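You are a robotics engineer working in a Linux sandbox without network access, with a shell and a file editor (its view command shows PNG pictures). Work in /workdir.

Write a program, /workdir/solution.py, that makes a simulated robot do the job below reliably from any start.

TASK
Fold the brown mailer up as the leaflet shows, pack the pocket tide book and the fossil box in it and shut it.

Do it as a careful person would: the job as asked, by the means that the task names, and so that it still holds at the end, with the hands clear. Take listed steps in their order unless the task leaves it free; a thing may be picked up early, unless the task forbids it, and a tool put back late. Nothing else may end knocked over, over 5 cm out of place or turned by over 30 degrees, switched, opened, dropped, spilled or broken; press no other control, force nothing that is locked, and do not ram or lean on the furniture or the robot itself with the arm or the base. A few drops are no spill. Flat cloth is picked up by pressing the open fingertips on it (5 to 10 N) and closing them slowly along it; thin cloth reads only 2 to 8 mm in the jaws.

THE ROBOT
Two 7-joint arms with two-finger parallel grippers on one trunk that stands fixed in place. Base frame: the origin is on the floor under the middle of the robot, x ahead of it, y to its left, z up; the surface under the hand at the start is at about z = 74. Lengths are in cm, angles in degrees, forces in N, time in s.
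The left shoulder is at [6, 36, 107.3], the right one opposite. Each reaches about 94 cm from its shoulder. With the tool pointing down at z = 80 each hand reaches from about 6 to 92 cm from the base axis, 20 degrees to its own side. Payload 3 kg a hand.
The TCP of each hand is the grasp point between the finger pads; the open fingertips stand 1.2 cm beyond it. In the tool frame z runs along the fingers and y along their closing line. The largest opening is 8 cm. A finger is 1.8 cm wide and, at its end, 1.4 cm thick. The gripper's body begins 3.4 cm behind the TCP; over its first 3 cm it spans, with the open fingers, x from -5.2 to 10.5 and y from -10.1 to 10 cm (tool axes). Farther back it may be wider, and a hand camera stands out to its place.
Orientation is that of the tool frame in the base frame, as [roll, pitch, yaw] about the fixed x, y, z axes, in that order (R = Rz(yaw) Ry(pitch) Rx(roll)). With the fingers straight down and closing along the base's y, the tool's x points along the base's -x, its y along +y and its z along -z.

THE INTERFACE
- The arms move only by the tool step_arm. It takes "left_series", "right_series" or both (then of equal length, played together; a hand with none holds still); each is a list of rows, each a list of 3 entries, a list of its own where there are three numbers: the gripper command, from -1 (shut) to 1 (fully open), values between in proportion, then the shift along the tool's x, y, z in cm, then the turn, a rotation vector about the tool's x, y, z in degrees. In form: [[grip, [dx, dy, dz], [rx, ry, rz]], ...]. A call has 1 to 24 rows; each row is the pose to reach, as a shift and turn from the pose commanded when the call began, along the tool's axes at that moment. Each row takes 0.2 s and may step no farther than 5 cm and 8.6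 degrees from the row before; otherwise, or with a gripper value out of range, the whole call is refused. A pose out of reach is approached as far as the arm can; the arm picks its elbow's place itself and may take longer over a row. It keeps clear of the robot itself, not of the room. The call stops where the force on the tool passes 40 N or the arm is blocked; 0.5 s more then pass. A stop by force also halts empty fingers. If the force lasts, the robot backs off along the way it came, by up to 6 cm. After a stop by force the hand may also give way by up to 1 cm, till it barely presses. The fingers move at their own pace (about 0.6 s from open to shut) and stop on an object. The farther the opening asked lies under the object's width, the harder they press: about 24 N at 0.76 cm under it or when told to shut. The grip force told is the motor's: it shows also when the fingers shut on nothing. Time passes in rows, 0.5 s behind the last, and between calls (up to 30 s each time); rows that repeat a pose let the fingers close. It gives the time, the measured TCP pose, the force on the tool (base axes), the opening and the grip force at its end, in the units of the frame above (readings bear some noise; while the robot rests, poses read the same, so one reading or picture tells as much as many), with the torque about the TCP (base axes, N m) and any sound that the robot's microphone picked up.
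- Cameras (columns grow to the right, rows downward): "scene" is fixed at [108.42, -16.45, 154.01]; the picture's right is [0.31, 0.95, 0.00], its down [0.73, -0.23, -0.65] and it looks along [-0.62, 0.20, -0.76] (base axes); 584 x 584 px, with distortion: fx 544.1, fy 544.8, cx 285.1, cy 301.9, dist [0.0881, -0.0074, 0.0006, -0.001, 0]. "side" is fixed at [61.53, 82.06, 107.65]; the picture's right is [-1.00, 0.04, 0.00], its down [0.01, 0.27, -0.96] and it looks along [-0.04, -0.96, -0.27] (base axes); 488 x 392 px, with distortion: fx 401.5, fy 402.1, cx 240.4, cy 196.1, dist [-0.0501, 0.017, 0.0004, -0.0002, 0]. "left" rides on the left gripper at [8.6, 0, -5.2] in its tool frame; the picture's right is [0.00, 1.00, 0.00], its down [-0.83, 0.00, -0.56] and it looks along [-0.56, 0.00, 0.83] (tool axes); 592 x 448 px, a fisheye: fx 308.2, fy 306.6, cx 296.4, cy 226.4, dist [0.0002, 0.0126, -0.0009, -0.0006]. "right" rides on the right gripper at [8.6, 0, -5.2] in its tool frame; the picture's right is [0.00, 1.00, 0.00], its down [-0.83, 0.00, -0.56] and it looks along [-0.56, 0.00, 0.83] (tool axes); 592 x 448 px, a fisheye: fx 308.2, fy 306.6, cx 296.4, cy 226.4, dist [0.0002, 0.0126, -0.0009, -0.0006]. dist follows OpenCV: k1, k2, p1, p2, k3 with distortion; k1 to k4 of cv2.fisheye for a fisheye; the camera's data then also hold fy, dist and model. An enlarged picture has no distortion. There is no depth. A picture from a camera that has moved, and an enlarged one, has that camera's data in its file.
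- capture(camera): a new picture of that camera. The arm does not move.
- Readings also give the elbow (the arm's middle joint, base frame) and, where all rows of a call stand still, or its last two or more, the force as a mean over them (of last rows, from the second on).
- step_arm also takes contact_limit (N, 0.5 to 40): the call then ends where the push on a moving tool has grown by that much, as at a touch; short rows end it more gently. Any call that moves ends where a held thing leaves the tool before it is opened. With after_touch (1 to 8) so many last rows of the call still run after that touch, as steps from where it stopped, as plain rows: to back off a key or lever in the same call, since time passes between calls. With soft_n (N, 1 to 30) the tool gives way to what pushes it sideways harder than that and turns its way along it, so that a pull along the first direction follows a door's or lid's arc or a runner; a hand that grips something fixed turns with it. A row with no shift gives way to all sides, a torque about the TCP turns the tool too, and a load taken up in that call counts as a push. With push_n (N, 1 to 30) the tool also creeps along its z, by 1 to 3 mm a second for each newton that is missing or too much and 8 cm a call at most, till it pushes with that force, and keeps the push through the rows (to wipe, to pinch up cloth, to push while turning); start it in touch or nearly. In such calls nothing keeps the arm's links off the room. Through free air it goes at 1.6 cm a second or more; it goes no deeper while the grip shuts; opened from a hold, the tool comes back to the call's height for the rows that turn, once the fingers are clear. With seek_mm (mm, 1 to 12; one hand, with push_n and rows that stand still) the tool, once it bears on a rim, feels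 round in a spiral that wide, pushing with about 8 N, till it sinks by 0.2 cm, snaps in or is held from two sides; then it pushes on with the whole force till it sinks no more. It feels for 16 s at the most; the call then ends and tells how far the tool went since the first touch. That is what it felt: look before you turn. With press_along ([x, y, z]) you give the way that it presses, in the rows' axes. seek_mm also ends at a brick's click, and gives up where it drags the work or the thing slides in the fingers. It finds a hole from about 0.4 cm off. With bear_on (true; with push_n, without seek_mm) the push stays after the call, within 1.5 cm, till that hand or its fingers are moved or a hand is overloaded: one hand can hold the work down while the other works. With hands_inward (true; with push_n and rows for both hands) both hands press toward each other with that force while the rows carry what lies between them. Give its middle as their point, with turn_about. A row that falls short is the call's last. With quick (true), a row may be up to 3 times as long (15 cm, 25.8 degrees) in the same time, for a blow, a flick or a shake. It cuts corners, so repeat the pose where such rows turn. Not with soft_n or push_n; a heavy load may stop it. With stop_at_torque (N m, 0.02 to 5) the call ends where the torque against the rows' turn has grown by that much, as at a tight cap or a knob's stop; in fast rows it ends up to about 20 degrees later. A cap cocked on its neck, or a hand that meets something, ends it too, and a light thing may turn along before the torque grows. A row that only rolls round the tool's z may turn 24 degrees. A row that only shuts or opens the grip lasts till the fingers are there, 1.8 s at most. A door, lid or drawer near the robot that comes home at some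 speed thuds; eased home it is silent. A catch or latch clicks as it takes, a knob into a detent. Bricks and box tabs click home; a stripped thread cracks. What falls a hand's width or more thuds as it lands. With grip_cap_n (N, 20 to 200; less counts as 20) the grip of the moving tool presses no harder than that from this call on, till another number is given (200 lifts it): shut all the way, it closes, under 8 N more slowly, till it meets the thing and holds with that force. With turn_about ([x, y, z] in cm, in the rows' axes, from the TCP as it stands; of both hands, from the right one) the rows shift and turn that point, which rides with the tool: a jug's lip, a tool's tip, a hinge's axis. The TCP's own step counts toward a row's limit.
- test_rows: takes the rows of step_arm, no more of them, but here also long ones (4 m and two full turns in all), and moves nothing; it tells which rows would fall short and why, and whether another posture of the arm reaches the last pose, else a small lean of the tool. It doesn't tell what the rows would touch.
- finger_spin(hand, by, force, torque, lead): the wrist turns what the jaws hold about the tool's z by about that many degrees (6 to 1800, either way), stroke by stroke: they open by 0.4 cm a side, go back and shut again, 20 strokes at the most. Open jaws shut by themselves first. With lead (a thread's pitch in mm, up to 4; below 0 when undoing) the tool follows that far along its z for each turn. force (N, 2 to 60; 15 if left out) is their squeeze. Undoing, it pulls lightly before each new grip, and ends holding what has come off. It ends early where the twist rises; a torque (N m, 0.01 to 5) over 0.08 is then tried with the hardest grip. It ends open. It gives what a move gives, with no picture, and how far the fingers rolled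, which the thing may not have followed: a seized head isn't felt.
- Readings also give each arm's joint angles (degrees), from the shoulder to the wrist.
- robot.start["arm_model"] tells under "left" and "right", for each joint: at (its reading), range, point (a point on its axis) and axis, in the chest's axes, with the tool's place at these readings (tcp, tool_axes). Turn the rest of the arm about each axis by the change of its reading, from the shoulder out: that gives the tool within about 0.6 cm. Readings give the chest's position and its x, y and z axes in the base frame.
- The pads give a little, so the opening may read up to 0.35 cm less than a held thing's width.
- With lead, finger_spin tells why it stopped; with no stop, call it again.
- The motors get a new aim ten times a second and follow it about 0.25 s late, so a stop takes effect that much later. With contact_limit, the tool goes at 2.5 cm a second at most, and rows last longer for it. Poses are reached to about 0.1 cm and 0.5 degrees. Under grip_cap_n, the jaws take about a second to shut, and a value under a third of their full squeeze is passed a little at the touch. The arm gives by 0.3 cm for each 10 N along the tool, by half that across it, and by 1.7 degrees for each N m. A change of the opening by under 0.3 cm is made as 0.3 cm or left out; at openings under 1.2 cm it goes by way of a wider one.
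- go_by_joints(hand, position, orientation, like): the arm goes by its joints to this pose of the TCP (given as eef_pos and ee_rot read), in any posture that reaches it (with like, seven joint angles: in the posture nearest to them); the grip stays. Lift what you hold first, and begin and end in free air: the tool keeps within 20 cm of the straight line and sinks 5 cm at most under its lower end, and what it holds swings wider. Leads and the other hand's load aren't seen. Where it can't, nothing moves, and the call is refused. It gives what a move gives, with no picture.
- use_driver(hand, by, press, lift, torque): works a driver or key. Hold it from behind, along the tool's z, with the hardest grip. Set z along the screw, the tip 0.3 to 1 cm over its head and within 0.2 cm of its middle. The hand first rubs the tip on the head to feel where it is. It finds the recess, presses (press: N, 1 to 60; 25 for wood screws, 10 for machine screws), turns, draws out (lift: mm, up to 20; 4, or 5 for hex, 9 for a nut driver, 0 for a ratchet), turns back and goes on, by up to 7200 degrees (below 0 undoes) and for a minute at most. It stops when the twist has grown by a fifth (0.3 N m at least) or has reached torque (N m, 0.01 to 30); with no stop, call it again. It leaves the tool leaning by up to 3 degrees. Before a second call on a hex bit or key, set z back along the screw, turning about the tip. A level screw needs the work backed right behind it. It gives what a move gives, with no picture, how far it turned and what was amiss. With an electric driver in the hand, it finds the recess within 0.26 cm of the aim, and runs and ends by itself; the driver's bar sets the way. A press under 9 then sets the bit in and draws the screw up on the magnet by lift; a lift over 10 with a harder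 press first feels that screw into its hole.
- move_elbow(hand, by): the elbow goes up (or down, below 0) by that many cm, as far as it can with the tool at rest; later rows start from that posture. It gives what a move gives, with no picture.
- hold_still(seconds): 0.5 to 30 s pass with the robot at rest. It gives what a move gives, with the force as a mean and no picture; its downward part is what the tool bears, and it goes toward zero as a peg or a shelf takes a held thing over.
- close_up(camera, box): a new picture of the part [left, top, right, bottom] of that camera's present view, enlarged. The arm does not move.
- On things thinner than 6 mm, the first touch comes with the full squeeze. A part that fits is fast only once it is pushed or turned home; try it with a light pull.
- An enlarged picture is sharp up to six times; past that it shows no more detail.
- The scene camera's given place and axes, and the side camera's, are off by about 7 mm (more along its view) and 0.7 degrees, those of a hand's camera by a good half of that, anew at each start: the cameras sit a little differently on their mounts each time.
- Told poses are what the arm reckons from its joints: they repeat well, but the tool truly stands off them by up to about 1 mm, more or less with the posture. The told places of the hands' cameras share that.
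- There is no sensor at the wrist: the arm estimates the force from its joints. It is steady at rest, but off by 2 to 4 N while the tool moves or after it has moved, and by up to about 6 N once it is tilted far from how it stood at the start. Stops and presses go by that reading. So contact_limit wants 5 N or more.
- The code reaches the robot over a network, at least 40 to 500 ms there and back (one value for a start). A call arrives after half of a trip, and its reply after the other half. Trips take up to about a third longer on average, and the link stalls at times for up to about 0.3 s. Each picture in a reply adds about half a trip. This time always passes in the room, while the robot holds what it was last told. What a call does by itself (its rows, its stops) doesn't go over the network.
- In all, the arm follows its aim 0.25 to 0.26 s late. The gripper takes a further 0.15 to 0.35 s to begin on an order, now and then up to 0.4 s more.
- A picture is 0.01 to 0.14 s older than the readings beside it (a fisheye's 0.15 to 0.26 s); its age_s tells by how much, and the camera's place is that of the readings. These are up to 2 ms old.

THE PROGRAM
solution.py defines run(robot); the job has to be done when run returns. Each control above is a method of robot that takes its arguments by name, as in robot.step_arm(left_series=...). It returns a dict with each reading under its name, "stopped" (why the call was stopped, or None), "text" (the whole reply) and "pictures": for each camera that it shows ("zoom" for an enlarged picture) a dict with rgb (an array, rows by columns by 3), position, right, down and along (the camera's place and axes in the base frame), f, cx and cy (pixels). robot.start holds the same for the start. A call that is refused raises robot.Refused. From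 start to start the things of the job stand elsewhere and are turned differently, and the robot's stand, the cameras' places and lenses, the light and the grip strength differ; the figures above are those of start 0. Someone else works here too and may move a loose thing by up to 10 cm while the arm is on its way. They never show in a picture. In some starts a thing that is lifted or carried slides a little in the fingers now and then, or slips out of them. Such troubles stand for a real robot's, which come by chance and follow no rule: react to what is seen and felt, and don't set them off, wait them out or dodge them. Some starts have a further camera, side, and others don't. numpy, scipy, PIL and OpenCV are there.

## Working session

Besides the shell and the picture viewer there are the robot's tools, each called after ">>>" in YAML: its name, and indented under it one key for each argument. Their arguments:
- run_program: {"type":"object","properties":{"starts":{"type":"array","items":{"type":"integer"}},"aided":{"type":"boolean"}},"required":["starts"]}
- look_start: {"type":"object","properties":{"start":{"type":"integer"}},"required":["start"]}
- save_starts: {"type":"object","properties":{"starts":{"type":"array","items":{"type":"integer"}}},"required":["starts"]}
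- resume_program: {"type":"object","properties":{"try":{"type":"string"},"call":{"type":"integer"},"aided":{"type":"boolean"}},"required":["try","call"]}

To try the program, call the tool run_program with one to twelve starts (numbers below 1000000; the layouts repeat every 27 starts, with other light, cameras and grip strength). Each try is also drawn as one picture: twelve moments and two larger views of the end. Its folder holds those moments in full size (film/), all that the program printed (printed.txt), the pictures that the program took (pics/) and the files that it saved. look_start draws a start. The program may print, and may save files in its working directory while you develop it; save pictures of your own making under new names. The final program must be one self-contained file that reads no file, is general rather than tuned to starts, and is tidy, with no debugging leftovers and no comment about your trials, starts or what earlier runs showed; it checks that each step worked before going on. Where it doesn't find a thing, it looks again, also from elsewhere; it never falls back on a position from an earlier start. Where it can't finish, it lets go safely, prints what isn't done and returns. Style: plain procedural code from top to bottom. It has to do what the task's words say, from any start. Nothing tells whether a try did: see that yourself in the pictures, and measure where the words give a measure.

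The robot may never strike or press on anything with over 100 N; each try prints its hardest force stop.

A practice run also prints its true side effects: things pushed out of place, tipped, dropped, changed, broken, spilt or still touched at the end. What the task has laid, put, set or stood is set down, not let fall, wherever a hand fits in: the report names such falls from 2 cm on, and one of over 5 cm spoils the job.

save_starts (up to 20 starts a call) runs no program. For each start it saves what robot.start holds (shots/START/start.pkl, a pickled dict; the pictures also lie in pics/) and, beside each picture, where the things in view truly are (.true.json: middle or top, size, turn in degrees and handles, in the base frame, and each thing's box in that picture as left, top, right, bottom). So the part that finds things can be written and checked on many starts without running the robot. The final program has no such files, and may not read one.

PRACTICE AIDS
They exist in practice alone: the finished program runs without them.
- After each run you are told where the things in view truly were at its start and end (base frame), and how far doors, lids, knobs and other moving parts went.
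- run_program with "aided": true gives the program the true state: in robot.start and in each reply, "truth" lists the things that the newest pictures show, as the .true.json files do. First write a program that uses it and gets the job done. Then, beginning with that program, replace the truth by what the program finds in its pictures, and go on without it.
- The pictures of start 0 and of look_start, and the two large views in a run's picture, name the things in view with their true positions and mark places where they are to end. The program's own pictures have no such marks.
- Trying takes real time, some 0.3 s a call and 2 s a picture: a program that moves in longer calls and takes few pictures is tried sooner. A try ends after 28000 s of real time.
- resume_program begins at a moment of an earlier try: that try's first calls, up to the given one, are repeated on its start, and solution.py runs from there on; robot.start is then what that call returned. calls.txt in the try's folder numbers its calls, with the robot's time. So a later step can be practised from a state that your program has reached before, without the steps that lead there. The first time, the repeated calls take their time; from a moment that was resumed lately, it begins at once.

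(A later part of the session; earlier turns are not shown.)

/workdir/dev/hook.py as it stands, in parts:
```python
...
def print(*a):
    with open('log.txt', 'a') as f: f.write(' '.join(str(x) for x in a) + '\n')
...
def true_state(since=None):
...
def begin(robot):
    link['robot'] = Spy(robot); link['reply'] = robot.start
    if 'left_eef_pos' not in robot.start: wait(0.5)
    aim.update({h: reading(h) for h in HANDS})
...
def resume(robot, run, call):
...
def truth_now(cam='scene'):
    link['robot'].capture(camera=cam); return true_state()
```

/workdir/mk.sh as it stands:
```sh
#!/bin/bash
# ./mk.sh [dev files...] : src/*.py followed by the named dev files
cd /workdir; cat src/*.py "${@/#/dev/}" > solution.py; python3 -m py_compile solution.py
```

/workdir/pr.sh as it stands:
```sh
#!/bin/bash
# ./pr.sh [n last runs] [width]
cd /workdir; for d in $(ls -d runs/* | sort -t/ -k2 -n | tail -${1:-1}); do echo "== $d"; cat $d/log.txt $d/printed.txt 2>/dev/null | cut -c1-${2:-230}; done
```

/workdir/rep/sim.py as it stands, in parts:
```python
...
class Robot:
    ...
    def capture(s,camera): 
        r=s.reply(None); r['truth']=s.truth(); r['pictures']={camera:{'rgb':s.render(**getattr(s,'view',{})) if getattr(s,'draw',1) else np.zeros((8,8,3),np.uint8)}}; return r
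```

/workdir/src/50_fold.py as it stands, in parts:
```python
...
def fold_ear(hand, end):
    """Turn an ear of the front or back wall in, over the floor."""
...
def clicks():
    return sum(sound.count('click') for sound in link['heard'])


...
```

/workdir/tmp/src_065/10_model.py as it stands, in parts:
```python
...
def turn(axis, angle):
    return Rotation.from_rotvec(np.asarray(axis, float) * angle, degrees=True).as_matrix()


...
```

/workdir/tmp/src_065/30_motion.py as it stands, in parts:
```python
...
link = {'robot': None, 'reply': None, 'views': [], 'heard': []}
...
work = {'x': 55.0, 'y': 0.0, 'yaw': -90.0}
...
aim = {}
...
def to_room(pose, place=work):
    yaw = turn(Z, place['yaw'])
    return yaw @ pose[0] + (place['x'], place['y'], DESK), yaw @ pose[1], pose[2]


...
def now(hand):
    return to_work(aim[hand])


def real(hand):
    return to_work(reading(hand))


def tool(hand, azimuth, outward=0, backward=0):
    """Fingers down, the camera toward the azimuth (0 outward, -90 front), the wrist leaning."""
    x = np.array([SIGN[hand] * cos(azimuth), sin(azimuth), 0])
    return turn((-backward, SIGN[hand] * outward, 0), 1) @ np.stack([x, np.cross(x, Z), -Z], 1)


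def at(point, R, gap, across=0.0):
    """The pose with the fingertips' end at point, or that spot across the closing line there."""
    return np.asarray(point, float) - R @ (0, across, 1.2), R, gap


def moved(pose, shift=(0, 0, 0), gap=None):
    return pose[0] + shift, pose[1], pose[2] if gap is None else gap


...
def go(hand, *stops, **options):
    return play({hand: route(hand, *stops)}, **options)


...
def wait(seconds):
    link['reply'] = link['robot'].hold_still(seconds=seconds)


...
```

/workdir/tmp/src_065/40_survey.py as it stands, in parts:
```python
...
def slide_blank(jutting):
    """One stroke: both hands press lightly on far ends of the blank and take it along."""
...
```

View /workdir/tmp/a.png

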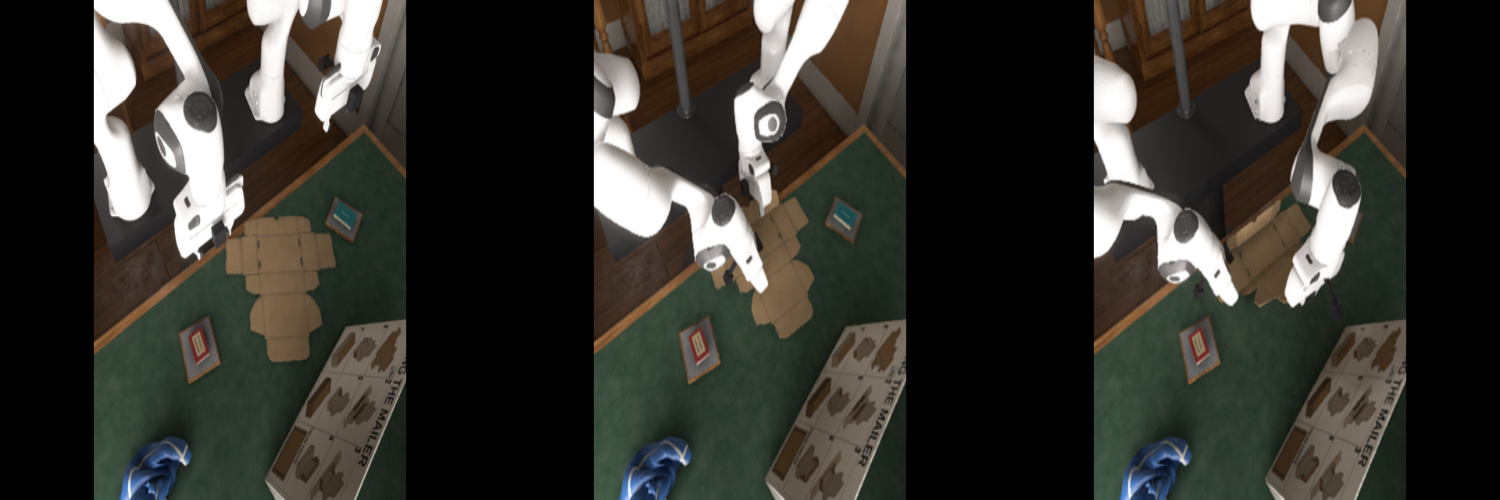

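```bash
cd /workdir && cat > dev/x.py <<'E'
def run(robot):
    resume(robot, '066_start2', 45)
    global play
    p0 = play; n = [0]
    def slow(paths, *a, **kw):
        n[0] += 1
        if n[0] != 3: return p0(paths, *a, **kw)
        for i in range(len(paths['left'])):
            try: p0({h: r[i:i+1] for h, r in paths.items()})
            finally:
                r = link['reply']; print(i, real('left')[0].round(2), np.round(r['left_joint angles']), r['left_wrist_force'], r['left_moment'], r['left_elbow'], r['right_wrist_force'])
            if i in (6, 8): 
                for c in ('side', 'scene', 'left'): cv2.imwrite(f'p{i}_{c}.png', np.asarray(robot.capture(camera=c)['pictures'][c]['rgb'])[..., ::-1])
    play = slow
    try: slide_blank(False)
    except Setback as e: print(e, link['reply']['text'])
E
./mk.sh hook.py main.py x.py
```

```text
(no output)
```

>>> resume_program:
  try: "066_start2"
  call: 45
  aided: true

```text
start 2: the program ran to its end; ended at 122 s after 26 calls; force stops 0; side effects: none; picture: runs/067_start2/film.png
truly, at the start (base frame, cm): brown mailer middle [53.9, 5.7, 74.1], turned -121.0 degrees; pocket tide book middle [60.0, 34.4, 75.6], turned -162.0 degrees; brown mailer inside top [54.2, 5.5, 74.3], turned -121.0 degrees; fossil box middle [58.8, -32.4, 75.6], turned -3.0 degrees; loan board middle [58.8, -32.4, 74.4], turned -100.0 degrees; brown mailer right back ear middle [55.6, -8.0, 74.1], turned to 0.0 degrees (shut 90.0, open 0.0); brown mailer right inner wall middle [44.6, -10.1, 74.1], turned to 0.0 degrees (shut 90.0, open 0.0); brown mailer right lid wing middle [63.6, -11.5, 74.1], turned to 0.0 degrees (shut 90.0, open 0.0); brown mailer right wall top middle [46.2, -7.3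, 74.1], turned to 0.0 degrees (shut 90.0, open 0.0); brown mailer right outer wall middle [47.9, -4.4, 74.1], turned to -0.0 degrees (shut 90.0, open 0.0); brown mailer left front ear middle [52.2, 19.5, 74.1], turned to -0.0 degrees (shut 90.0, open 0.0); loan board middle [60.0, 34.4, 74.4], turned 114.0 degrees; brown mailer left inner wall middle [63.2, 21.5, 74.1], turned to 0.0 degrees (shut 90.0, open 0.0); brown mailer left wall top middle [61.6, 18.7, 74.1], turned to 0.0 degrees (shut 90.0, open 0.0); brown mailer left outer wall middle [59.9, 15.9, 74.1], turned to -0.0 degrees (shut 90.0, open 0.0); brown mailer lid middle [68.6, -3.0, 74.1], turned to -0.0 degrees (shut 90.0, open 0.0)
truly, at the end (base frame, cm): brown mailer middle [49.0, 0.3, 74.2], turned -90.0 degrees; pocket tide book middle [60.0, 34.4, 75.6], turned -162.0 degrees; brown mailer inside top [49.4, 0.3, 74.3], turned -90.0 degrees; fossil box middle [58.8, -32.4, 75.6], turned -3.0 degrees; brown mailer left front ear middle [41.4, 11.3, 76.2], turned to 0.0 degrees (shut 90.0, open 0.0); brown mailer right front ear middle [41.5, -10.7, 76.2], turned to 0.0 degrees (shut 90.0, open 0.0); brown mailer left inner wall middle [49.0, 18.6, 74.2], turned to 0.0 degrees (shut 90.0, open 0.0); brown mailer right inner wall middle [49.1, -18.0, 74.2], turned to 0.0 degrees (shut 90.0, open 0.0); brown mailer left wall top middle [49.0, 15.4, 74.2], turned to -0.0 degrees (shut 90.0, open 0.0); brown mailer right wall top middle [49.1, -14.8, 74.2], turned to -0.0 degrees (shut 90.0, open 0.0); brown mailer left outer wall middle [49.0, 12.1, 74.2], turned to 0.0 degrees (shut 90.0, open 0.0); brown mailer right outer wall middle [49.0, -11.5, 74.2], turned to -0.0 degrees (shut 90.0, open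 0.0); brown mailer front wall middle [41.4, 0.3, 76.3], turned to 46.7 degrees (shut 90.0, open 0.0); brown mailer left back ear middle [57.5, 11.3, 74.2], turned to 0.0 degrees (shut 90.0, open 0.0); brown mailer right back ear middle [57.5, -10.7, 74.2], turned to 0.0 degrees (shut 90.0, open 0.0); loan board middle [58.8, -32.4, 74.4], turned -100.0 degrees
truly, parts that move: brown mailer right back ear turns from 90 (shut) to 0 (open) degrees: 0 at the start, 0 to 0 on the way, 0 at the end; brown mailer right inner wall turns from 90 (shut) to 0 (open) degrees: 0 at the start, 0 to 0 on the way, 0 at the end; brown mailer right lid wing turns from 90 (shut) to 0 (open) degrees: 0 at the start, 0 to 0 on the way, 0 at the end; brown mailer right wall top turns from 90 (shut) to 0 (open) degrees: 0 at the start, 0 to 0 on the way, -0 at the end; brown mailer right outer wall turns from 90 (shut) to 0 (open) degrees: -0 at the start, -0 to 0.5 on the way, -0 at the end; brown mailer left front ear turns from 90 (shut) to 0 (open) degrees: -0 at the start, -0 to -0 on the way, 0 at the end; brown mailer left inner wall turns from 90 (shut) to 0 (open) degrees: 0 at the start, 0 to 0 on the way, 0 at the end; brown mailer left wall top turns from 90 (shut) to 0 (open) degrees: 0 at the start, 0 to 0 on the way, -0 at the end
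```

```bash
cd /workdir && ./pr.sh 1 200 | head -40
```

```text
== runs/067_start2
resumed 89.7 90.3 [array([-0.03, -0.01,  0.01]), array([-0.02,  0.01,  0.01])]
0 [-19.32  -2.17   1.66] [-37.  37.  46. 143. -90.  25.  87.] [2.4, 1.2, 8.2] [0.04, 0.52, -0.07] [28.41, 45.6, 129.09] [0.7, -0.3, 7.3]
1 [-19.29  -1.76   1.65] [-37.  37.  46. 143. -89.  26.  86.] [-2.5, 1.6, 9.5] [-0.08, 0.28, -0.12] [28.5, 45.6, 128.89] [-1.4, 0.4, 8.0]
2 [-19.21  -1.83   1.65] [-37.  37.  46. 143. -90.  26.  87.] [5.0, 3.5, 8.1] [-0.2, 0.46, -0.07] [28.48, 45.51, 129.01] [-1.5, -0.7, 8.0]
3 [-19.04  -2.36   1.66] [-37.  37.  46. 143. -90.  26.  90.] [2.3, 4.5, 5.9] [-0.2, 0.25, 0.03] [28.39, 45.31, 129.11] [-4.8, -3.0, 13.0]
4 [-18.83  -2.77   1.65] [-36.  36.  46. 144. -91.  26.  92.] [2.2, 2.6, 8.5] [0.02, 0.1, -0.05] [28.39, 45.1, 129.31] [-2.2, 1.5, 8.1]
5 [-18.74  -2.68   1.64] [-36.  37.  46. 144. -90.  26.  92.] [-3.0, 2.6, 8.3] [-0.17, 0.13, -0.06] [28.4, 45.1, 129.2] [-2.4, 1.1, 8.9]
6 [-18.67  -2.14   1.67] [-36.  37.  46. 143. -89.  26.  91.] [-0.9, 2.3, 4.9] [-0.32, 0.32, 0.02] [28.6, 45.11, 129.09] [-2.0, 0.7, 6.7]
7 [-18.6   -1.63   1.64] [-36.  38.  46. 142. -88.  26.  90.] [-1.1, 2.8, 9.9] [-0.18, 0.55, 0.06] [28.8, 45.1, 128.89] [-2.1, 0.6, 7.2]
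8 [-18.56  -1.09   1.66] [-36.  38.  46. 141. -87.  27.  89.] [-1.9, 1.9, 7.5] [-0.2, 0.29, 0.18] [28.9, 45.08, 128.7] [-2.0, -0.4, 7.0]
9 [-18.52  -0.61   1.65] [-35.  38.  46. 141. -87.  27.  88.] [-2.6, 1.7, 6.7] [-0.26, 0.34, 0.07] [29.1, 45.09, 128.5] [-2.1, 0.0, 7.1]
10 [-18.55  -0.04   1.65] [-35.  39.  46. 140. -86.  27.  87.] [-2.3, 0.7, 8.8] [0.04, 0.3, 0.03] [29.21, 45.1, 128.42] [-2.9, -0.3, 7.5]
11 [-18.5    0.47   1.66] [-35.  39.  46. 139. -85.  28.  87.] [-2.7, 3.1, 7.5] [-0.1, 0.19, 0.05] [29.41, 45.19, 128.2] [-1.3, 0.6, 6.6]
  gbj c62 r dt3.6 [ -1. -29. 138.] [ 13. -62. 126.] [-91.  59. 112. 151. -48.  60. -32.] [-0.02 -0.06 -0.01]
```

```bash
cd /workdir && cat > dev/x.py <<'E'
def run(robot):
    resume(robot, '066_start2', 149)
    global play
    p0 = play; n = [0]
    def show(i):
        r = link['reply']; print(i, r['clock'], real('left')[0].round(2), np.round(r['left_joint angles']), r['left_wrist_force'], r['left_moment'], r['left_elbow'])
    def slow(paths, *a, **kw):
        n[0] += 1
        if n[0] != 1: raise SystemExit
        rows = paths['left']; print(len(rows)); p0({'left': rows[:len(rows)//2]}); show(-1)
        for i in range(len(rows)//2, len(rows)):
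            try: p0({'left': rows[i:i+1]})
            finally: show(i)
        for c in ('side', 'scene', 'left'): cv2.imwrite(f'p{i}_{c}.png', np.asarray(robot.capture(camera=c)['pictures'][c]['rgb'])[..., ::-1])
    play = slow
    try: fold_ear('left', 'front')
    except Setback as e:
        print(e, link['reply']['text'][:300])
        for c in ('side', 'scene', 'left'): cv2.imwrite(f'p0_{c}.png', np.asarray(robot.capture(camera=c)['pictures'][c]['rgb'])[..., ::-1])
    except SystemExit: pass
E
./mk.sh hook.py main.py x.py
```

```text
(no output)
```

>>> resume_program:
  try: "066_start2"
  call: 149

```text
start 2: the program ran to its end; ended at 364 s after 19 calls; force stops 1, the hardest at 40 N; side effects: mailer right inner is still touched; picture: runs/068_start2/film.png
truly, at the start (base frame, cm): brown mailer middle [53.9, 5.7, 74.1], turned -121.0 degrees; pocket tide book middle [60.0, 34.4, 75.6], turned -162.0 degrees; brown mailer inside top [54.2, 5.5, 74.3], turned -121.0 degrees; fossil box middle [58.8, -32.4, 75.6], turned -3.0 degrees; loan board middle [58.8, -32.4, 74.4], turned -100.0 degrees; brown mailer right back ear middle [55.6, -8.0, 74.1], turned to 0.0 degrees (shut 90.0, open 0.0); brown mailer right inner wall middle [44.6, -10.1, 74.1], turned to 0.0 degrees (shut 90.0, open 0.0); brown mailer right lid wing middle [63.6, -11.5, 74.1], turned to 0.0 degrees (shut 90.0, open 0.0); brown mailer right wall top middle [46.2, -7.3, 74.1], turned to 0.0 degrees (shut 90.0, open 0.0); brown mailer right outer wall middle [47.9, -4.4, 74.1], turned to -0.0 degrees (shut 90.0, open 0.0); brown mailer left front ear middle [52.2, 19.5, 74.1], turned to -0.0 degrees (shut 90.0, open 0.0); loan board middle [60.0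, 34.4, 74.4], turned 114.0 degrees; brown mailer left inner wall middle [63.2, 21.5, 74.1], turned to 0.0 degrees (shut 90.0, open 0.0); brown mailer left wall top middle [61.6, 18.7, 74.1], turned to 0.0 degrees (shut 90.0, open 0.0); brown mailer left outer wall middle [59.9, 15.9, 74.1], turned to -0.0 degrees (shut 90.0, open 0.0); brown mailer lid middle [68.6, -3.0, 74.1], turned to -0.0 degrees (shut 90.0, open 0.0)
truly, at the end (base frame, cm): brown mailer middle [49.0, 0.5, 74.2], turned -91.0 degrees; pocket tide book middle [60.0, 34.4, 75.6], turned -162.0 degrees; brown mailer inside top [49.4, 0.5, 74.3], turned -91.0 degrees; fossil box middle [58.8, -32.4, 75.6], turned -3.0 degrees; brown mailer left front ear middle [42.9, 11.7, 76.9], turned to -9.9 degrees (shut 90.0, open 0.0); brown mailer right wall top middle [48.6, -14.5, 74.1], turned to -0.4 degrees (shut 90.0, open 0.0); brown mailer right inner wall middle [48.6, -17.8, 74.1], turned to 0.4 degrees (shut 90.0, open 0.0); brown mailer right outer wall middle [48.7, -11.3, 74.2], turned to 0.0 degrees (shut 90.0, open 0.0); brown mailer left outer wall middle [49.3, 12.3, 74.2], turned to 0.4 degrees (shut 90.0, open 0.0); brown mailer left wall top middle [49.4, 15.6, 74.2], turned to 1.1 degrees (shut 90.0, open 0.0); brown mailer right front ear middle [42.2, -10.2, 76.9], turned to -13.3 degrees (shut 90.0, open 0.0); brown mailer right back ear middle [56.0, -10.4, 76.7], turned to -23.4 degrees (shut 90.0, open 0.0); brown mailer left back ear middle [53.1, 8.9, 77.4], turned to 89.9 degrees (shut 90.0, open 0.0); brown mailer front wall middle [43.0, 0.7, 77.0], turned to 83.2 degrees (shut 90.0, open 0.0); brown mailer left inner wall middle [49.5, 18.8, 74.3], turned to 0.5 degrees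 (shut 90.0, open 0.0); brown mailer right lid wing middle [56.9, -9.5, 85.4], turned to 0.1 degrees (shut 90.0, open 0.0)
truly, parts that move: brown mailer right back ear turns from 90 (shut) to 0 (open) degrees: 0 at the start, -46.2 to 0 on the way, -23.4 at the end; brown mailer right inner wall turns from 90 (shut) to 0 (open) degrees: 0 at the start, 0 to 0.8 on the way, 0.4 at the end; brown mailer right lid wing turns from 90 (shut) to 0 (open) degrees: 0 at the start, 0 to 0.1 on the way, 0.1 at the end; brown mailer right wall top turns from 90 (shut) to 0 (open) degrees: 0 at the start, -0.4 to 0.5 on the way, -0.4 at the end; brown mailer right outer wall turns from 90 (shut) to 0 (open) degrees: -0 at the start, -1.8 to 0.8 on the way, 0 at the end; brown mailer left front ear turns from 90 (shut) to 0 (open) degrees: -0 at the start, -27.8 to -0 on the way, -9.9 at the end; brown mailer left inner wall turns from 90 (shut) to 0 (open) degrees: 0 at the start, 0 to 0.5 on the way, 0.5 at the end; brown mailer left wall top turns from 90 (shut) to 0 (open) degrees: 0 at the start, -0.1 to 1.2 on the way, 1.1 at the end
```

```bash
cd /workdir && ./pr.sh 1 200 | head -40
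```

```text
== runs/068_start2
resumed 340.1 340.1 [array([-0.01,  0.01,  0.01]), array([-0.01,  0.01,  0.  ])]
  gbj c150 l dt5.2 [ 13.  62. 126.] [  1.  38. 140.] [ 20. -23.  -0. 154.  20.  47. -86.] [ 0.01 -0.04  0.01]
28
-1 348.9 [-14.46  -7.02  17.56] [ -2. -10.  35. 158.  13.  21.  39.] [0.6, 1.4, 1.1] [-0.15, 0.15, -0.09] [7.61, 31.39, 139.6]
14 349.9 [-14.03  -7.03  16.81] [ -5.  -8.  38. 157.   9.  20.  50.] [0.8, -0.8, 1.3] [-0.04, 0.35, 0.1] [8.6, 31.19, 139.5]
15 350.9 [-13.83  -7.01  16.14] [ -8.  -6.  40. 157.   4.  21.  62.] [1.4, -0.1, 0.9] [0.0, 0.36, 0.11] [9.51, 31.12, 139.42]
16 351.9 [-13.37  -6.98  15.51] [-10.  -4.  42. 156.   0.  22.  73.] [1.1, 0.7, 0.8] [-0.08, 0.4, 0.13] [10.6, 31.19, 139.3]
17 352.8 [-13.12  -7.04  14.77] [-11.  -2.  44. 155.  -4.  22.  85.] [0.8, 0.4, 2.6] [-0.13, 0.34, 0.16] [11.79, 31.41, 139.08]
18 353.8 [-11.6   -7.    12.82] [-12.   4.  43. 153. -18.  20.  97.] [0.9, 1.8, 1.9] [-0.26, 0.26, 0.01] [15.31, 32.19, 138.41]
19 354.7 [-10.1   -7.02  10.76] [ -7.  10.  38. 150. -30.  19. 107.] [1.7, 0.9, 1.8] [-0.15, 0.37, 0.0] [18.52, 32.5, 137.3]
20 355.7 [-10.09  -7.04   9.31] [ -7.  14.  37. 149. -38.  18. 113.] [3.7, 0.0, 0.8] [0.03, 0.67, 0.08] [20.41, 32.8, 136.51]
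21 356.6 [-10.11  -6.99   7.91] [ -1.  16.  30. 148. -41.  16. 116.] [1.4, -0.3, 1.8] [0.04, 0.32, 0.11] [21.5, 32.2, 135.81]
22 357.6 [-10.14  -6.88   7.1 ] [  4.  17.  24. 148. -42.  14. 117.] [2.8, 0.6, 16.6] [-0.08, 0.22, 0.11] [22.01, 31.39, 135.4]
23 358.6 [-10.11  -7.02   5.08] [ 11.  20.  17. 147. -44.  12. 119.] [0.4, 0.7, 0.1] [-0.09, 0.25, -0.03] [23.29, 30.11, 134.29]
24 359.5 [-10.12  -6.98   3.76] [ 16.  22.  12. 146. -45.  10. 120.] [0.0, -0.1, 0.5] [0.03, 0.29, -0.03] [24.0, 29.0, 133.6]
25 360.5 [-10.08  -6.6    3.78] [ 18.  22.  10. 146. -42.  10. 117.] [2.3, 1.9, 0.5] [-0.29, 0.44, 0.03] [23.9, 28.58, 133.6]
26 361.4 [-10.13  -6.14   3.73] [ 18.  22.  10. 145. -42.  10. 117.] [2.0, 1.4, 0.5] [-0.13, 0.33, -0.02] [24.1, 28.61, 133.5]
27 362.4 [-10.11  -5.67   3.79] [ 20.  22.   8. 145. -38.  10. 114.] [1.3, -0.7, -0.7] [-0.05, 0.3, -0.05] [23.92, 28.2, 133.49]
```

```bash
cd /workdir && cat > dev/x.py <<'E'
def run(robot):
    begin(robot); h = 'right'
    def to(gap, **kw):
        play({h: [moved(now(h), gap=gap)] * 3}, **kw); r = link['reply']; print(gap, kw, r['right_finger_gap'], r['right_grasp_force'], r.get('heard'))
    for g in (4.9, 4.8, 4.7, 4.6, 4.5):
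        to(5.5); to(g)
    to(5.5); to(0, grip_cap_n=20); wait(3); print(link['reply']['right_finger_gap'], link['reply']['right_grasp_force'])
    to(5.5)
    for cap in (22, 24, 26, 28, 30, 200):
        to(0, grip_cap_n=cap)
E
./mk.sh hook.py main.py x.py
```

```text
(no output)
```

>>> resume_program:
  try: "066_start3"
  call: 393

```text
start 3: the program ran to its end; ended at 979 s after 20 calls; force stops 1, the hardest at 43 N; side effects: loan fossil broken; loan fossil is still touched; picture: runs/069_start3/film.png
truly, at the start (base frame, cm): brown mailer middle [70.6, 2.2, 74.1], turned 84.0 degrees; pocket tide book middle [72.7, 40.7, 75.6], turned 125.0 degrees; brown mailer inside top [70.2, 2.2, 74.3], turned 84.0 degrees; fossil box middle [70.2, -26.4, 75.6], turned 13.0 degrees; brown mailer left back ear middle [61.0, -7.9, 74.1], turned to 0.0 degrees (shut 90.0, open 0.0); brown mailer right lid wing middle [54.6, 13.8, 74.1], turned to 0.0 degrees (shut 90.0, open 0.0); brown mailer left inner wall middle [68.7, -16.0, 74.1], turned to 0.0 degrees (shut 90.0, open 0.0); brown mailer left wall top middle [69.0, -12.8, 74.1], turned to 0.0 degrees (shut 90.0, open 0.0); brown mailer left lid wing middle [52.5, -5.9, 74.1], turned to 0.0 degrees (shut 90.0, open 0.0); brown mailer left outer wall middle [69.4, -9.6, 74.1], turned to -0.0 degrees (shut 90.0, open 0.0); brown mailer right back ear middle [63.3, 14.0, 74.1], turned to 0.0 degrees (shut 90.0, open 0.0); loan board middle [70.2, -26.4, 74.4], turned -84.0 degrees; brown mailer right inner wall middle [72.5, 20.4, 74.1], turned to 0.0 degrees (shut 90.0, open 0.0); brown mailer back wall middle [62.0, 3.1, 74.1], turned to -0.0 degrees (shut 90.0, open 0.0); brown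 mailer right wall top middle [72.2, 17.2, 74.1], turned to 0.0 degrees (shut 90.0, open 0.0); brown mailer lid middle [53.6, 3.9, 74.1], turned to -0.0 degrees (shut 90.0, open 0.0)
truly, at the end (base frame, cm): brown mailer middle [51.8, 0.5, 74.1], turned -92.0 degrees; pocket tide book middle [52.0, 3.0, 75.1], turned 179.0 degrees; brown mailer inside top [52.2, 0.5, 74.3], turned -92.0 degrees; fossil box middle [70.2, -26.2, 75.7], turned 13.0 degrees; loan board middle [70.2, -26.4, 74.4], turned -84.0 degrees; duster middle [79.7, -44.6, 76.3], its own corners [[85.3, -43.7, 74.1], [80.0, -53.4, 74.7], [75.6, -53.2, 74.1], [81.3, -33.8, 74.9]], 19% lying open; brown mailer left lid wing middle [57.9, 10.2, 85.6], turned to 0.0 degrees (shut 90.0, open 0.0); brown mailer right lid wing middle [57.4, -9.5, 85.6], turned to 0.1 degrees (shut 90.0, open 0.0); brown mailer right back ear middle [54.8, -8.1, 77.0], turned to 89.5 degrees (shut 90.0, open 0.0); brown mailer tuck flap middle [57.7, 0.3, 93.6], turned to 0.8 degrees (shut 90.0, open 0.0); brown mailer left wall top middle [52.1, 9.0, 80.1], turned to 81.5 degrees (shut 90.0, open 0.0); brown mailer right outer wall middle [51.6, -8.3, 77.1], turned to 89.6 degrees (shut 90.0, open 0.0); brown mailer right wall top middle [51.6, -8.0, 80.1], turned to 79.8 degrees (shut 90.0, open 0.0); brown mailer right inner wall middle [51.6, -7.6, 77.3], turned to 99.4 degrees (shut 90.0, open 0.0); brown mailer left front ear middle [48.9, 9.1, 77.0], turned to 89.5 degrees (shut 90.0, open 0.0); brown mailer left outer wall middle [52.1, 9.3, 77.1], turned to 89.6 degrees (shut 90.0, open 0.0)
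truly, parts that move: brown mailer left back ear turns from 90 (shut) to 0 (open) degrees: 0 at the start, -40.9 to 164.6 on the way, 89.5 at the end; brown mailer right lid wing turns from 90 (shut) to 0 (open) degrees: 0 at the start, 0 to 0.1 on the way, 0.1 at the end; brown mailer left inner wall turns from 90 (shut) to 0 (open) degrees: 0 at the start, 0 to 110 on the way, 97.7 at the end; brown mailer left wall top turns from 90 (shut) to 0 (open) degrees: 0 at the start, -0.4 to 98.9 on the way, 81.5 at the end; brown mailer left lid wing turns from 90 (shut) to 0 (open) degrees: 0 at the start, 0 to 0 on the way, 0 at the end; brown mailer left outer wall turns from 90 (shut) to 0 (open) degrees: -0 at the start, -0 to 90.5 on the way, 89.6 at the end; brown mailer right back ear turns from 90 (shut) to 0 (open) degrees: 0 at the start, -40.9 to 171.7 on the way, 89.5 at the end; brown mailer right inner wall turns from 90 (shut) to 0 (open) degrees: 0 at the start, 0 to 108.5 on the way, 99.4 at the end
```

```bash
cd /workdir && ./pr.sh 1 200 | head -40
```

```text
== runs/069_start3
5.5 {} 5.5 0.1 None
4.9 {} 4.9 0.1 None
5.5 {} 5.5 0.1 None
4.8 {} 4.81 0.3 None
5.5 {} 5.51 0.0 None
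4.7 {} 4.78 2.2 None
5.5 {} 5.48 0.1 None
4.6 {} 4.74 5.5 None
5.5 {} 5.54 0.0 None
4.5 {} 4.73 6.3 None
5.5 {} 5.53 0.0 None
0 {'grip_cap_n': 20} 4.64 19.3 None
4.64 19.5
5.5 {} 5.54 0.0 None
0 {'grip_cap_n': 22} 4.64 19.2 None
0 {'grip_cap_n': 24} 4.64 19.1 None
0 {'grip_cap_n': 26} 4.64 18.9 None
0 {'grip_cap_n': 28} 4.54 23.8 None
0 {'grip_cap_n': 30} 4.54 24.3 None
  !! c20 heard: crack
0 {'grip_cap_n': 200} 4.19 30.1 crack
```

```bash
cd /workdir && cat > dev/x.py <<'E'
def run(robot):
    resume(robot, '066_start1', 253); h = 'left'; s = -1; R = tool(h, -90)
    def rolling(u, z, gap): return at((s * (u + gap / 2), -0.4, z), R, gap)
    aim[h] = to_room(rolling(7.7, 2.1, 1.2))
    def show(tag):
        truth_now('scene'); truth_now('left'); T = true_state(link['reply']['clock']); r = link['reply']
        print(tag, real(h)[0].round(2), (np.array(r[h + '_wrist_force']) @ turn(Z, work['yaw'])).round(0), r[h + '_finger_gap'], r[h + '_grasp_force'], 'R', r['right_grasp_force'], [T.get('left ' + k) for k in ('outer', 'top', 'inner')], clicks())
    show('start'); g = 0.9
    go(h, *[rolling(8.42 - g / 2, 2.3, g)] * 3); show('shut')
    try:
        for z in (1.9, 1.7, 1.5, 1.3, 1.1, 0.9, 0.7, 0.5):
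            go(h, (rolling(8.42 - g / 2, z, g), 0.15)); show(z)
            if clicks() >= 2: break
    except Setback as e: show('stop')
E
./mk.sh hook.py main.py x.py
```

```text
(no output)
```

>>> resume_program:
  try: "066_start1"
  call: 261
  aided: true

```text
start 1: the program ran to its end; ended at 631 s after 29 calls; force stops 1, the hardest at 42 N; side effects: mailer front is still touched; mailer left side is still touched; mailer left inner is still touched; picture: runs/070_start1/film.png
truly, at the start (base frame, cm): brown mailer middle [63.6, -12.7, 74.1], turned -26.0 degrees; pocket tide book middle [66.8, 25.9, 75.6], turned -135.0 degrees; brown mailer inside top [63.8, -12.3, 74.3], turned -26.0 degrees; fossil box middle [61.9, -37.5, 75.6], turned -15.0 degrees; loan board middle [61.9, -37.5, 74.4], turned -112.0 degrees; brown mailer left front ear middle [50.0, -15.4, 74.1], turned to -0.0 degrees (shut 90.0, open 0.0); brown mailer front wall middle [59.8, -20.4, 74.1], turned to 0.0 degrees (shut 90.0, open 0.0); brown mailer left lid wing middle [62.3, 7.0, 74.1], turned to 0.0 degrees (shut 90.0, open 0.0); brown mailer left back ear middle [57.5, -0.2, 74.1], turned to 0.0 degrees (shut 90.0, open 0.0); brown mailer right front ear middle [69.7, -25.1, 74.1], turned to -0.0 degrees (shut 90.0, open 0.0); brown mailer lid middle [71.1, 2.6, 74.1], turned to -0.0 degrees (shut 90.0, open 0.0); loan board middle [66.8, 25.9, 74.4], turned 141.0 degrees; brown mailer tuck flap middle [74.7, 9.8, 74.1], turned to -0.0 degrees (shut 90.0, open 0.0); brown mailer left inner wall middle [47.2, -4.6, 74.1], turned to 0.0 degrees (shut 90.0, open 0.0); brown mailer left wall top middle [50.1, -6.0, 74.1], turned to 0.0 degrees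 (shut 90.0, open 0.0); brown mailer left outer wall middle [53.0, -7.4, 74.1], turned to -0.0 degrees (shut 90.0, open 0.0)
truly, at the end (base frame, cm): brown mailer middle [50.3, 0.1, 74.2], turned -94.0 degrees; pocket tide book middle [66.8, 25.9, 75.6], turned -135.0 degrees; brown mailer inside top [50.7, 0.1, 74.3], turned -94.0 degrees; fossil box middle [61.9, -37.5, 75.6], turned -15.0 degrees; brown mailer left inner wall middle [50.8, 8.3, 77.3], turned to 100.5 degrees (shut 90.0, open 0.0); brown mailer left outer wall middle [50.8, 8.9, 77.1], turned to 90.0 degrees (shut 90.0, open 0.0); brown mailer left front ear middle [47.6, 8.8, 77.0], turned to 89.6 degrees (shut 90.0, open 0.0); brown mailer left wall top middle [50.8, 8.6, 80.1], turned to 79.9 degrees (shut 90.0, open 0.0); brown mailer left back ear middle [53.9, 8.4, 77.0], turned to 89.6 degrees (shut 90.0, open 0.0); brown mailer right front ear middle [46.6, -8.1, 77.0], turned to 91.1 degrees (shut 90.0, open 0.0); brown mailer front wall middle [44.6, 0.5, 77.1], turned to 89.9 degrees (shut 90.0, open 0.0); brown mailer right back ear middle [52.9, -8.4, 77.0], turned to 93.8 degrees (shut 90.0, open 0.0); brown mailer right outer wall middle [49.5, -11.7, 74.2], turned to 0.8 degrees (shut 90.0, open 0.0); brown mailer left lid wing middle [56.5, 9.6, 85.6], turned to 0.0 degrees (shut 90.0, open 0.0); brown mailer back wall middle [55.9, -0.2, 77.1], turned to 90.0 degrees (shut 90.0, open 0.0); brown mailer right wall top middle [49.3, -14.9, 74.2], turned to 1.3 degrees (shut 90.0, open 0.0)
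truly, parts that move: brown mailer left front ear turns from 90 (shut) to 0 (open) degrees: -0 at the start, -22.3 to 171.8 on the way, 89.6 at the end; brown mailer front wall turns from 90 (shut) to 0 (open) degrees: 0 at the start, 0 to 146.1 on the way, 89.9 at the end; brown mailer left lid wing turns from 90 (shut) to 0 (open) degrees: 0 at the start, 0 to 0 on the way, 0 at the end; brown mailer left back ear turns from 90 (shut) to 0 (open) degrees: 0 at the start, -53.4 to 161.9 on the way, 89.6 at the end; brown mailer right front ear turns from 90 (shut) to 0 (open) degrees: -0 at the start, -22.3 to 172 on the way, 91.1 at the end; brown mailer lid turns from 90 (shut) to 0 (open) degrees: -0 at the start, -2.8 to 8.8 on the way, -0.5 at the end; brown mailer tuck flap turns from 90 (shut) to 0 (open) degrees: -0 at the start, -0 to 1 on the way, 0.8 at the end; brown mailer left inner wall turns from 90 (shut) to 0 (open) degrees: 0 at the start, 0 to 107.6 on the way, 100.5 at the end
```

```bash
cd /workdir && ./pr.sh 1 200 | head -40
```

```text
== runs/070_start1
resumed 592.3 612.9 [array([-6.02, 11.3 , 23.74]), array([ 0.02, -0.08, -0.02])]
start [-8.3  -0.35  3.42] [3. 0. 2.] 1.37 14.4 R 42.1 [90.0, 71.0, 102.4] 0
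shut [-8.48 -0.35  3.46] [-1. -0. -4.] 0.93 41.8 R 42.0 [90.0, 72.5, 107.6] 0
1.9 [-8.46 -0.35  3.42] [-1. -3.  6.] 0.93 41.9 R 42.2 [90.1, 72.6, 107.6] 0
1.7 [-8.46 -0.35  3.42] [-2. -3.  8.] 0.93 42.3 R 42.2 [90.2, 72.5, 107.6] 0
1.5 [-8.44 -0.35  3.41] [-3. -6. 17.] 0.93 41.9 R 42.0 [90.3, 72.6, 107.6] 0
1.3 [-8.44 -0.34  3.41] [-3. -7. 19.] 0.93 41.6 R 42.6 [90.3, 72.8, 107.3] 0
1.1 [-8.41 -0.34  3.4 ] [-4. -8. 27.] 0.93 42.1 R 41.9 [90.3, 73.2, 107.0] 0
0.9 [-8.4  -0.33  3.39] [ -5. -10.  32.] 0.93 42.2 R 42.1 [90.3, 73.7, 106.5] 0
0.7 [-8.4  -0.32  3.38] [ -6. -12.  36.] 0.93 41.7 R 42.1 [90.3, 75.2, 105.0] 0
  !! c280 heard: click, click stopped in row 2 (left hand): the force on the tool passed its limit at 42 N (the readings are from after the stop); the commanded pose is now the measured one
stop [-8.41 -0.21  3.33] [ 1. -1.  1.] 0.93 42.3 R 41.3 [90.0, 79.9, 100.5] 2
```

```bash
cd /workdir && sed -i "s/show('start'); g = 0.9/show('start'); g = 0/; s/g)\] \* 3); show('shut')/g)] * 3, grip_cap_n=20); show('shut')/" dev/x.py && ./mk.sh hook.py main.py x.py
```

```text
(no output)
```

>>> resume_program:
  try: "066_start1"
  call: 261
  aided: true

```text
start 1: the program ran to its end; ended at 624 s after 17 calls; force stops 0; side effects: mailer front is still touched; mailer left side is still touched; mailer left inner is still touched; picture: runs/071_start1/film.png
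truly, at the start (base frame, cm): brown mailer middle [63.6, -12.7, 74.1], turned -26.0 degrees; pocket tide book middle [66.8, 25.9, 75.6], turned -135.0 degrees; brown mailer inside top [63.8, -12.3, 74.3], turned -26.0 degrees; fossil box middle [61.9, -37.5, 75.6], turned -15.0 degrees; loan board middle [61.9, -37.5, 74.4], turned -112.0 degrees; brown mailer left front ear middle [50.0, -15.4, 74.1], turned to -0.0 degrees (shut 90.0, open 0.0); brown mailer front wall middle [59.8, -20.4, 74.1], turned to 0.0 degrees (shut 90.0, open 0.0); brown mailer left lid wing middle [62.3, 7.0, 74.1], turned to 0.0 degrees (shut 90.0, open 0.0); brown mailer left back ear middle [57.5, -0.2, 74.1], turned to 0.0 degrees (shut 90.0, open 0.0); brown mailer right front ear middle [69.7, -25.1, 74.1], turned to -0.0 degrees (shut 90.0, open 0.0); brown mailer lid middle [71.1, 2.6, 74.1], turned to -0.0 degrees (shut 90.0, open 0.0); loan board middle [66.8, 25.9, 74.4], turned 141.0 degrees; brown mailer tuck flap middle [74.7, 9.8, 74.1], turned to -0.0 degrees (shut 90.0, open 0.0); brown mailer left inner wall middle [47.2, -4.6, 74.1], turned to 0.0 degrees (shut 90.0, open 0.0); brown mailer left wall top middle [50.1, -6.0, 74.1], turned to 0.0 degrees (shut 90.0, open 0.0); brown mailer left outer wall middle [53.0, -7.4, 74.1], turned to -0.0 degrees (shut 90.0, open 0.0)
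truly, at the end (base frame, cm): brown mailer middle [50.2, 0.2, 74.1], turned -93.0 degrees; pocket tide book middle [66.8, 25.9, 75.6], turned -135.0 degrees; fossil box middle [61.9, -37.5, 75.6], turned -15.0 degrees; brown mailer left inner wall middle [50.7, 8.3, 77.3], turned to 100.6 degrees (shut 90.0, open 0.0); brown mailer left outer wall middle [50.7, 9.0, 77.1], turned to 90.4 degrees (shut 90.0, open 0.0); brown mailer left front ear middle [47.6, 8.8, 77.0], turned to 89.9 degrees (shut 90.0, open 0.0); brown mailer left wall top middle [50.7, 8.6, 80.1], turned to 79.8 degrees (shut 90.0, open 0.0); brown mailer right front ear middle [46.5, -8.1, 77.0], turned to 91.1 degrees (shut 90.0, open 0.0); brown mailer front wall middle [44.5, 0.5, 77.1], turned to 89.8 degrees (shut 90.0, open 0.0); brown mailer right back ear middle [52.8, -8.3, 77.0], turned to 93.8 degrees (shut 90.0, open 0.0); brown mailer right outer wall middle [49.5, -11.6, 74.2], turned to 0.8 degrees (shut 90.0, open 0.0); brown mailer left lid wing middle [56.5, 9.7, 85.6], turned to 0.0 degrees (shut 90.0, open 0.0); brown mailer back wall middle [55.8, -0.2, 77.1], turned to 90.1 degrees (shut 90.0, open 0.0); brown mailer right wall top middle [49.3, -14.9, 74.3], turned to 1.3 degrees (shut 90.0, open 0.0); brown mailer lid middle [55.9, -0.2, 85.5], turned to -0.5 degrees (shut 90.0, open 0.0); brown mailer right lid wing middle [55.3, -10.0, 85.6], turned to 0.1 degrees (shut 90.0, open 0.0)
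truly, parts that move: brown mailer left front ear turns from 90 (shut) to 0 (open) degrees: -0 at the start, -0 to 89.9 on the way, 89.9 at the end; brown mailer front wall turns from 90 (shut) to 0 (open) degrees: 0 at the start, 0 to 89.9 on the way, 89.8 at the end; brown mailer left lid wing turns from 90 (shut) to 0 (open) degrees: 0 at the start, 0 to 0 on the way, 0 at the end; brown mailer left back ear turns from 90 (shut) to 0 (open) degrees: 0 at the start, 0 to 0 on the way, 0 at the end; brown mailer right front ear turns from 90 (shut) to 0 (open) degrees: -0 at the start, -0 to 91.1 on the way, 91.1 at the end; brown mailer lid turns from 90 (shut) to 0 (open) degrees: -0 at the start, -0.5 to -0 on the way, -0.5 at the end; brown mailer tuck flap turns from 90 (shut) to 0 (open) degrees: -0 at the start, -0 to -0 on the way, -0 at the end; brown mailer left inner wall turns from 90 (shut) to 0 (open) degrees: 0 at the start, 0 to 109.2 on the way, 100.6 at the end
```

```bash
cd /workdir && ./pr.sh 1 200 | head -40
```

```text
== runs/071_start1
resumed 592.3 612.9 [array([-6.02, 11.3 , 23.74]), array([ 0.02, -0.08, -0.02])]
start [-8.3  -0.35  3.42] [3. 0. 2.] 1.37 14.4 R 42.1 [90.0, 71.0, 102.4] 0
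shut [-8.51 -0.35  3.43] [-0.  1. -2.] 0.93 16.9 R 42.0 [90.0, 70.9, 109.2] 0
1.9 [-8.49 -0.34  3.42] [ 0. -1.  6.] 0.93 17.0 R 42.2 [90.1, 71.2, 108.9] 0
1.7 [-8.48 -0.34  3.41] [-1. -3. 12.] 0.93 16.9 R 42.2 [90.3, 71.6, 108.5] 0
1.5 [-8.46 -0.33  3.35] [-1. -4. 15.] 0.93 17.6 R 41.6 [90.2, 78.5, 101.8] 0
  !! c268 heard: click, click
1.3 [-8.45 -0.33  3.32] [-2. -3. 19.] 0.96 17.6 R 41.7 [90.4, 79.8, 100.6] 2
```

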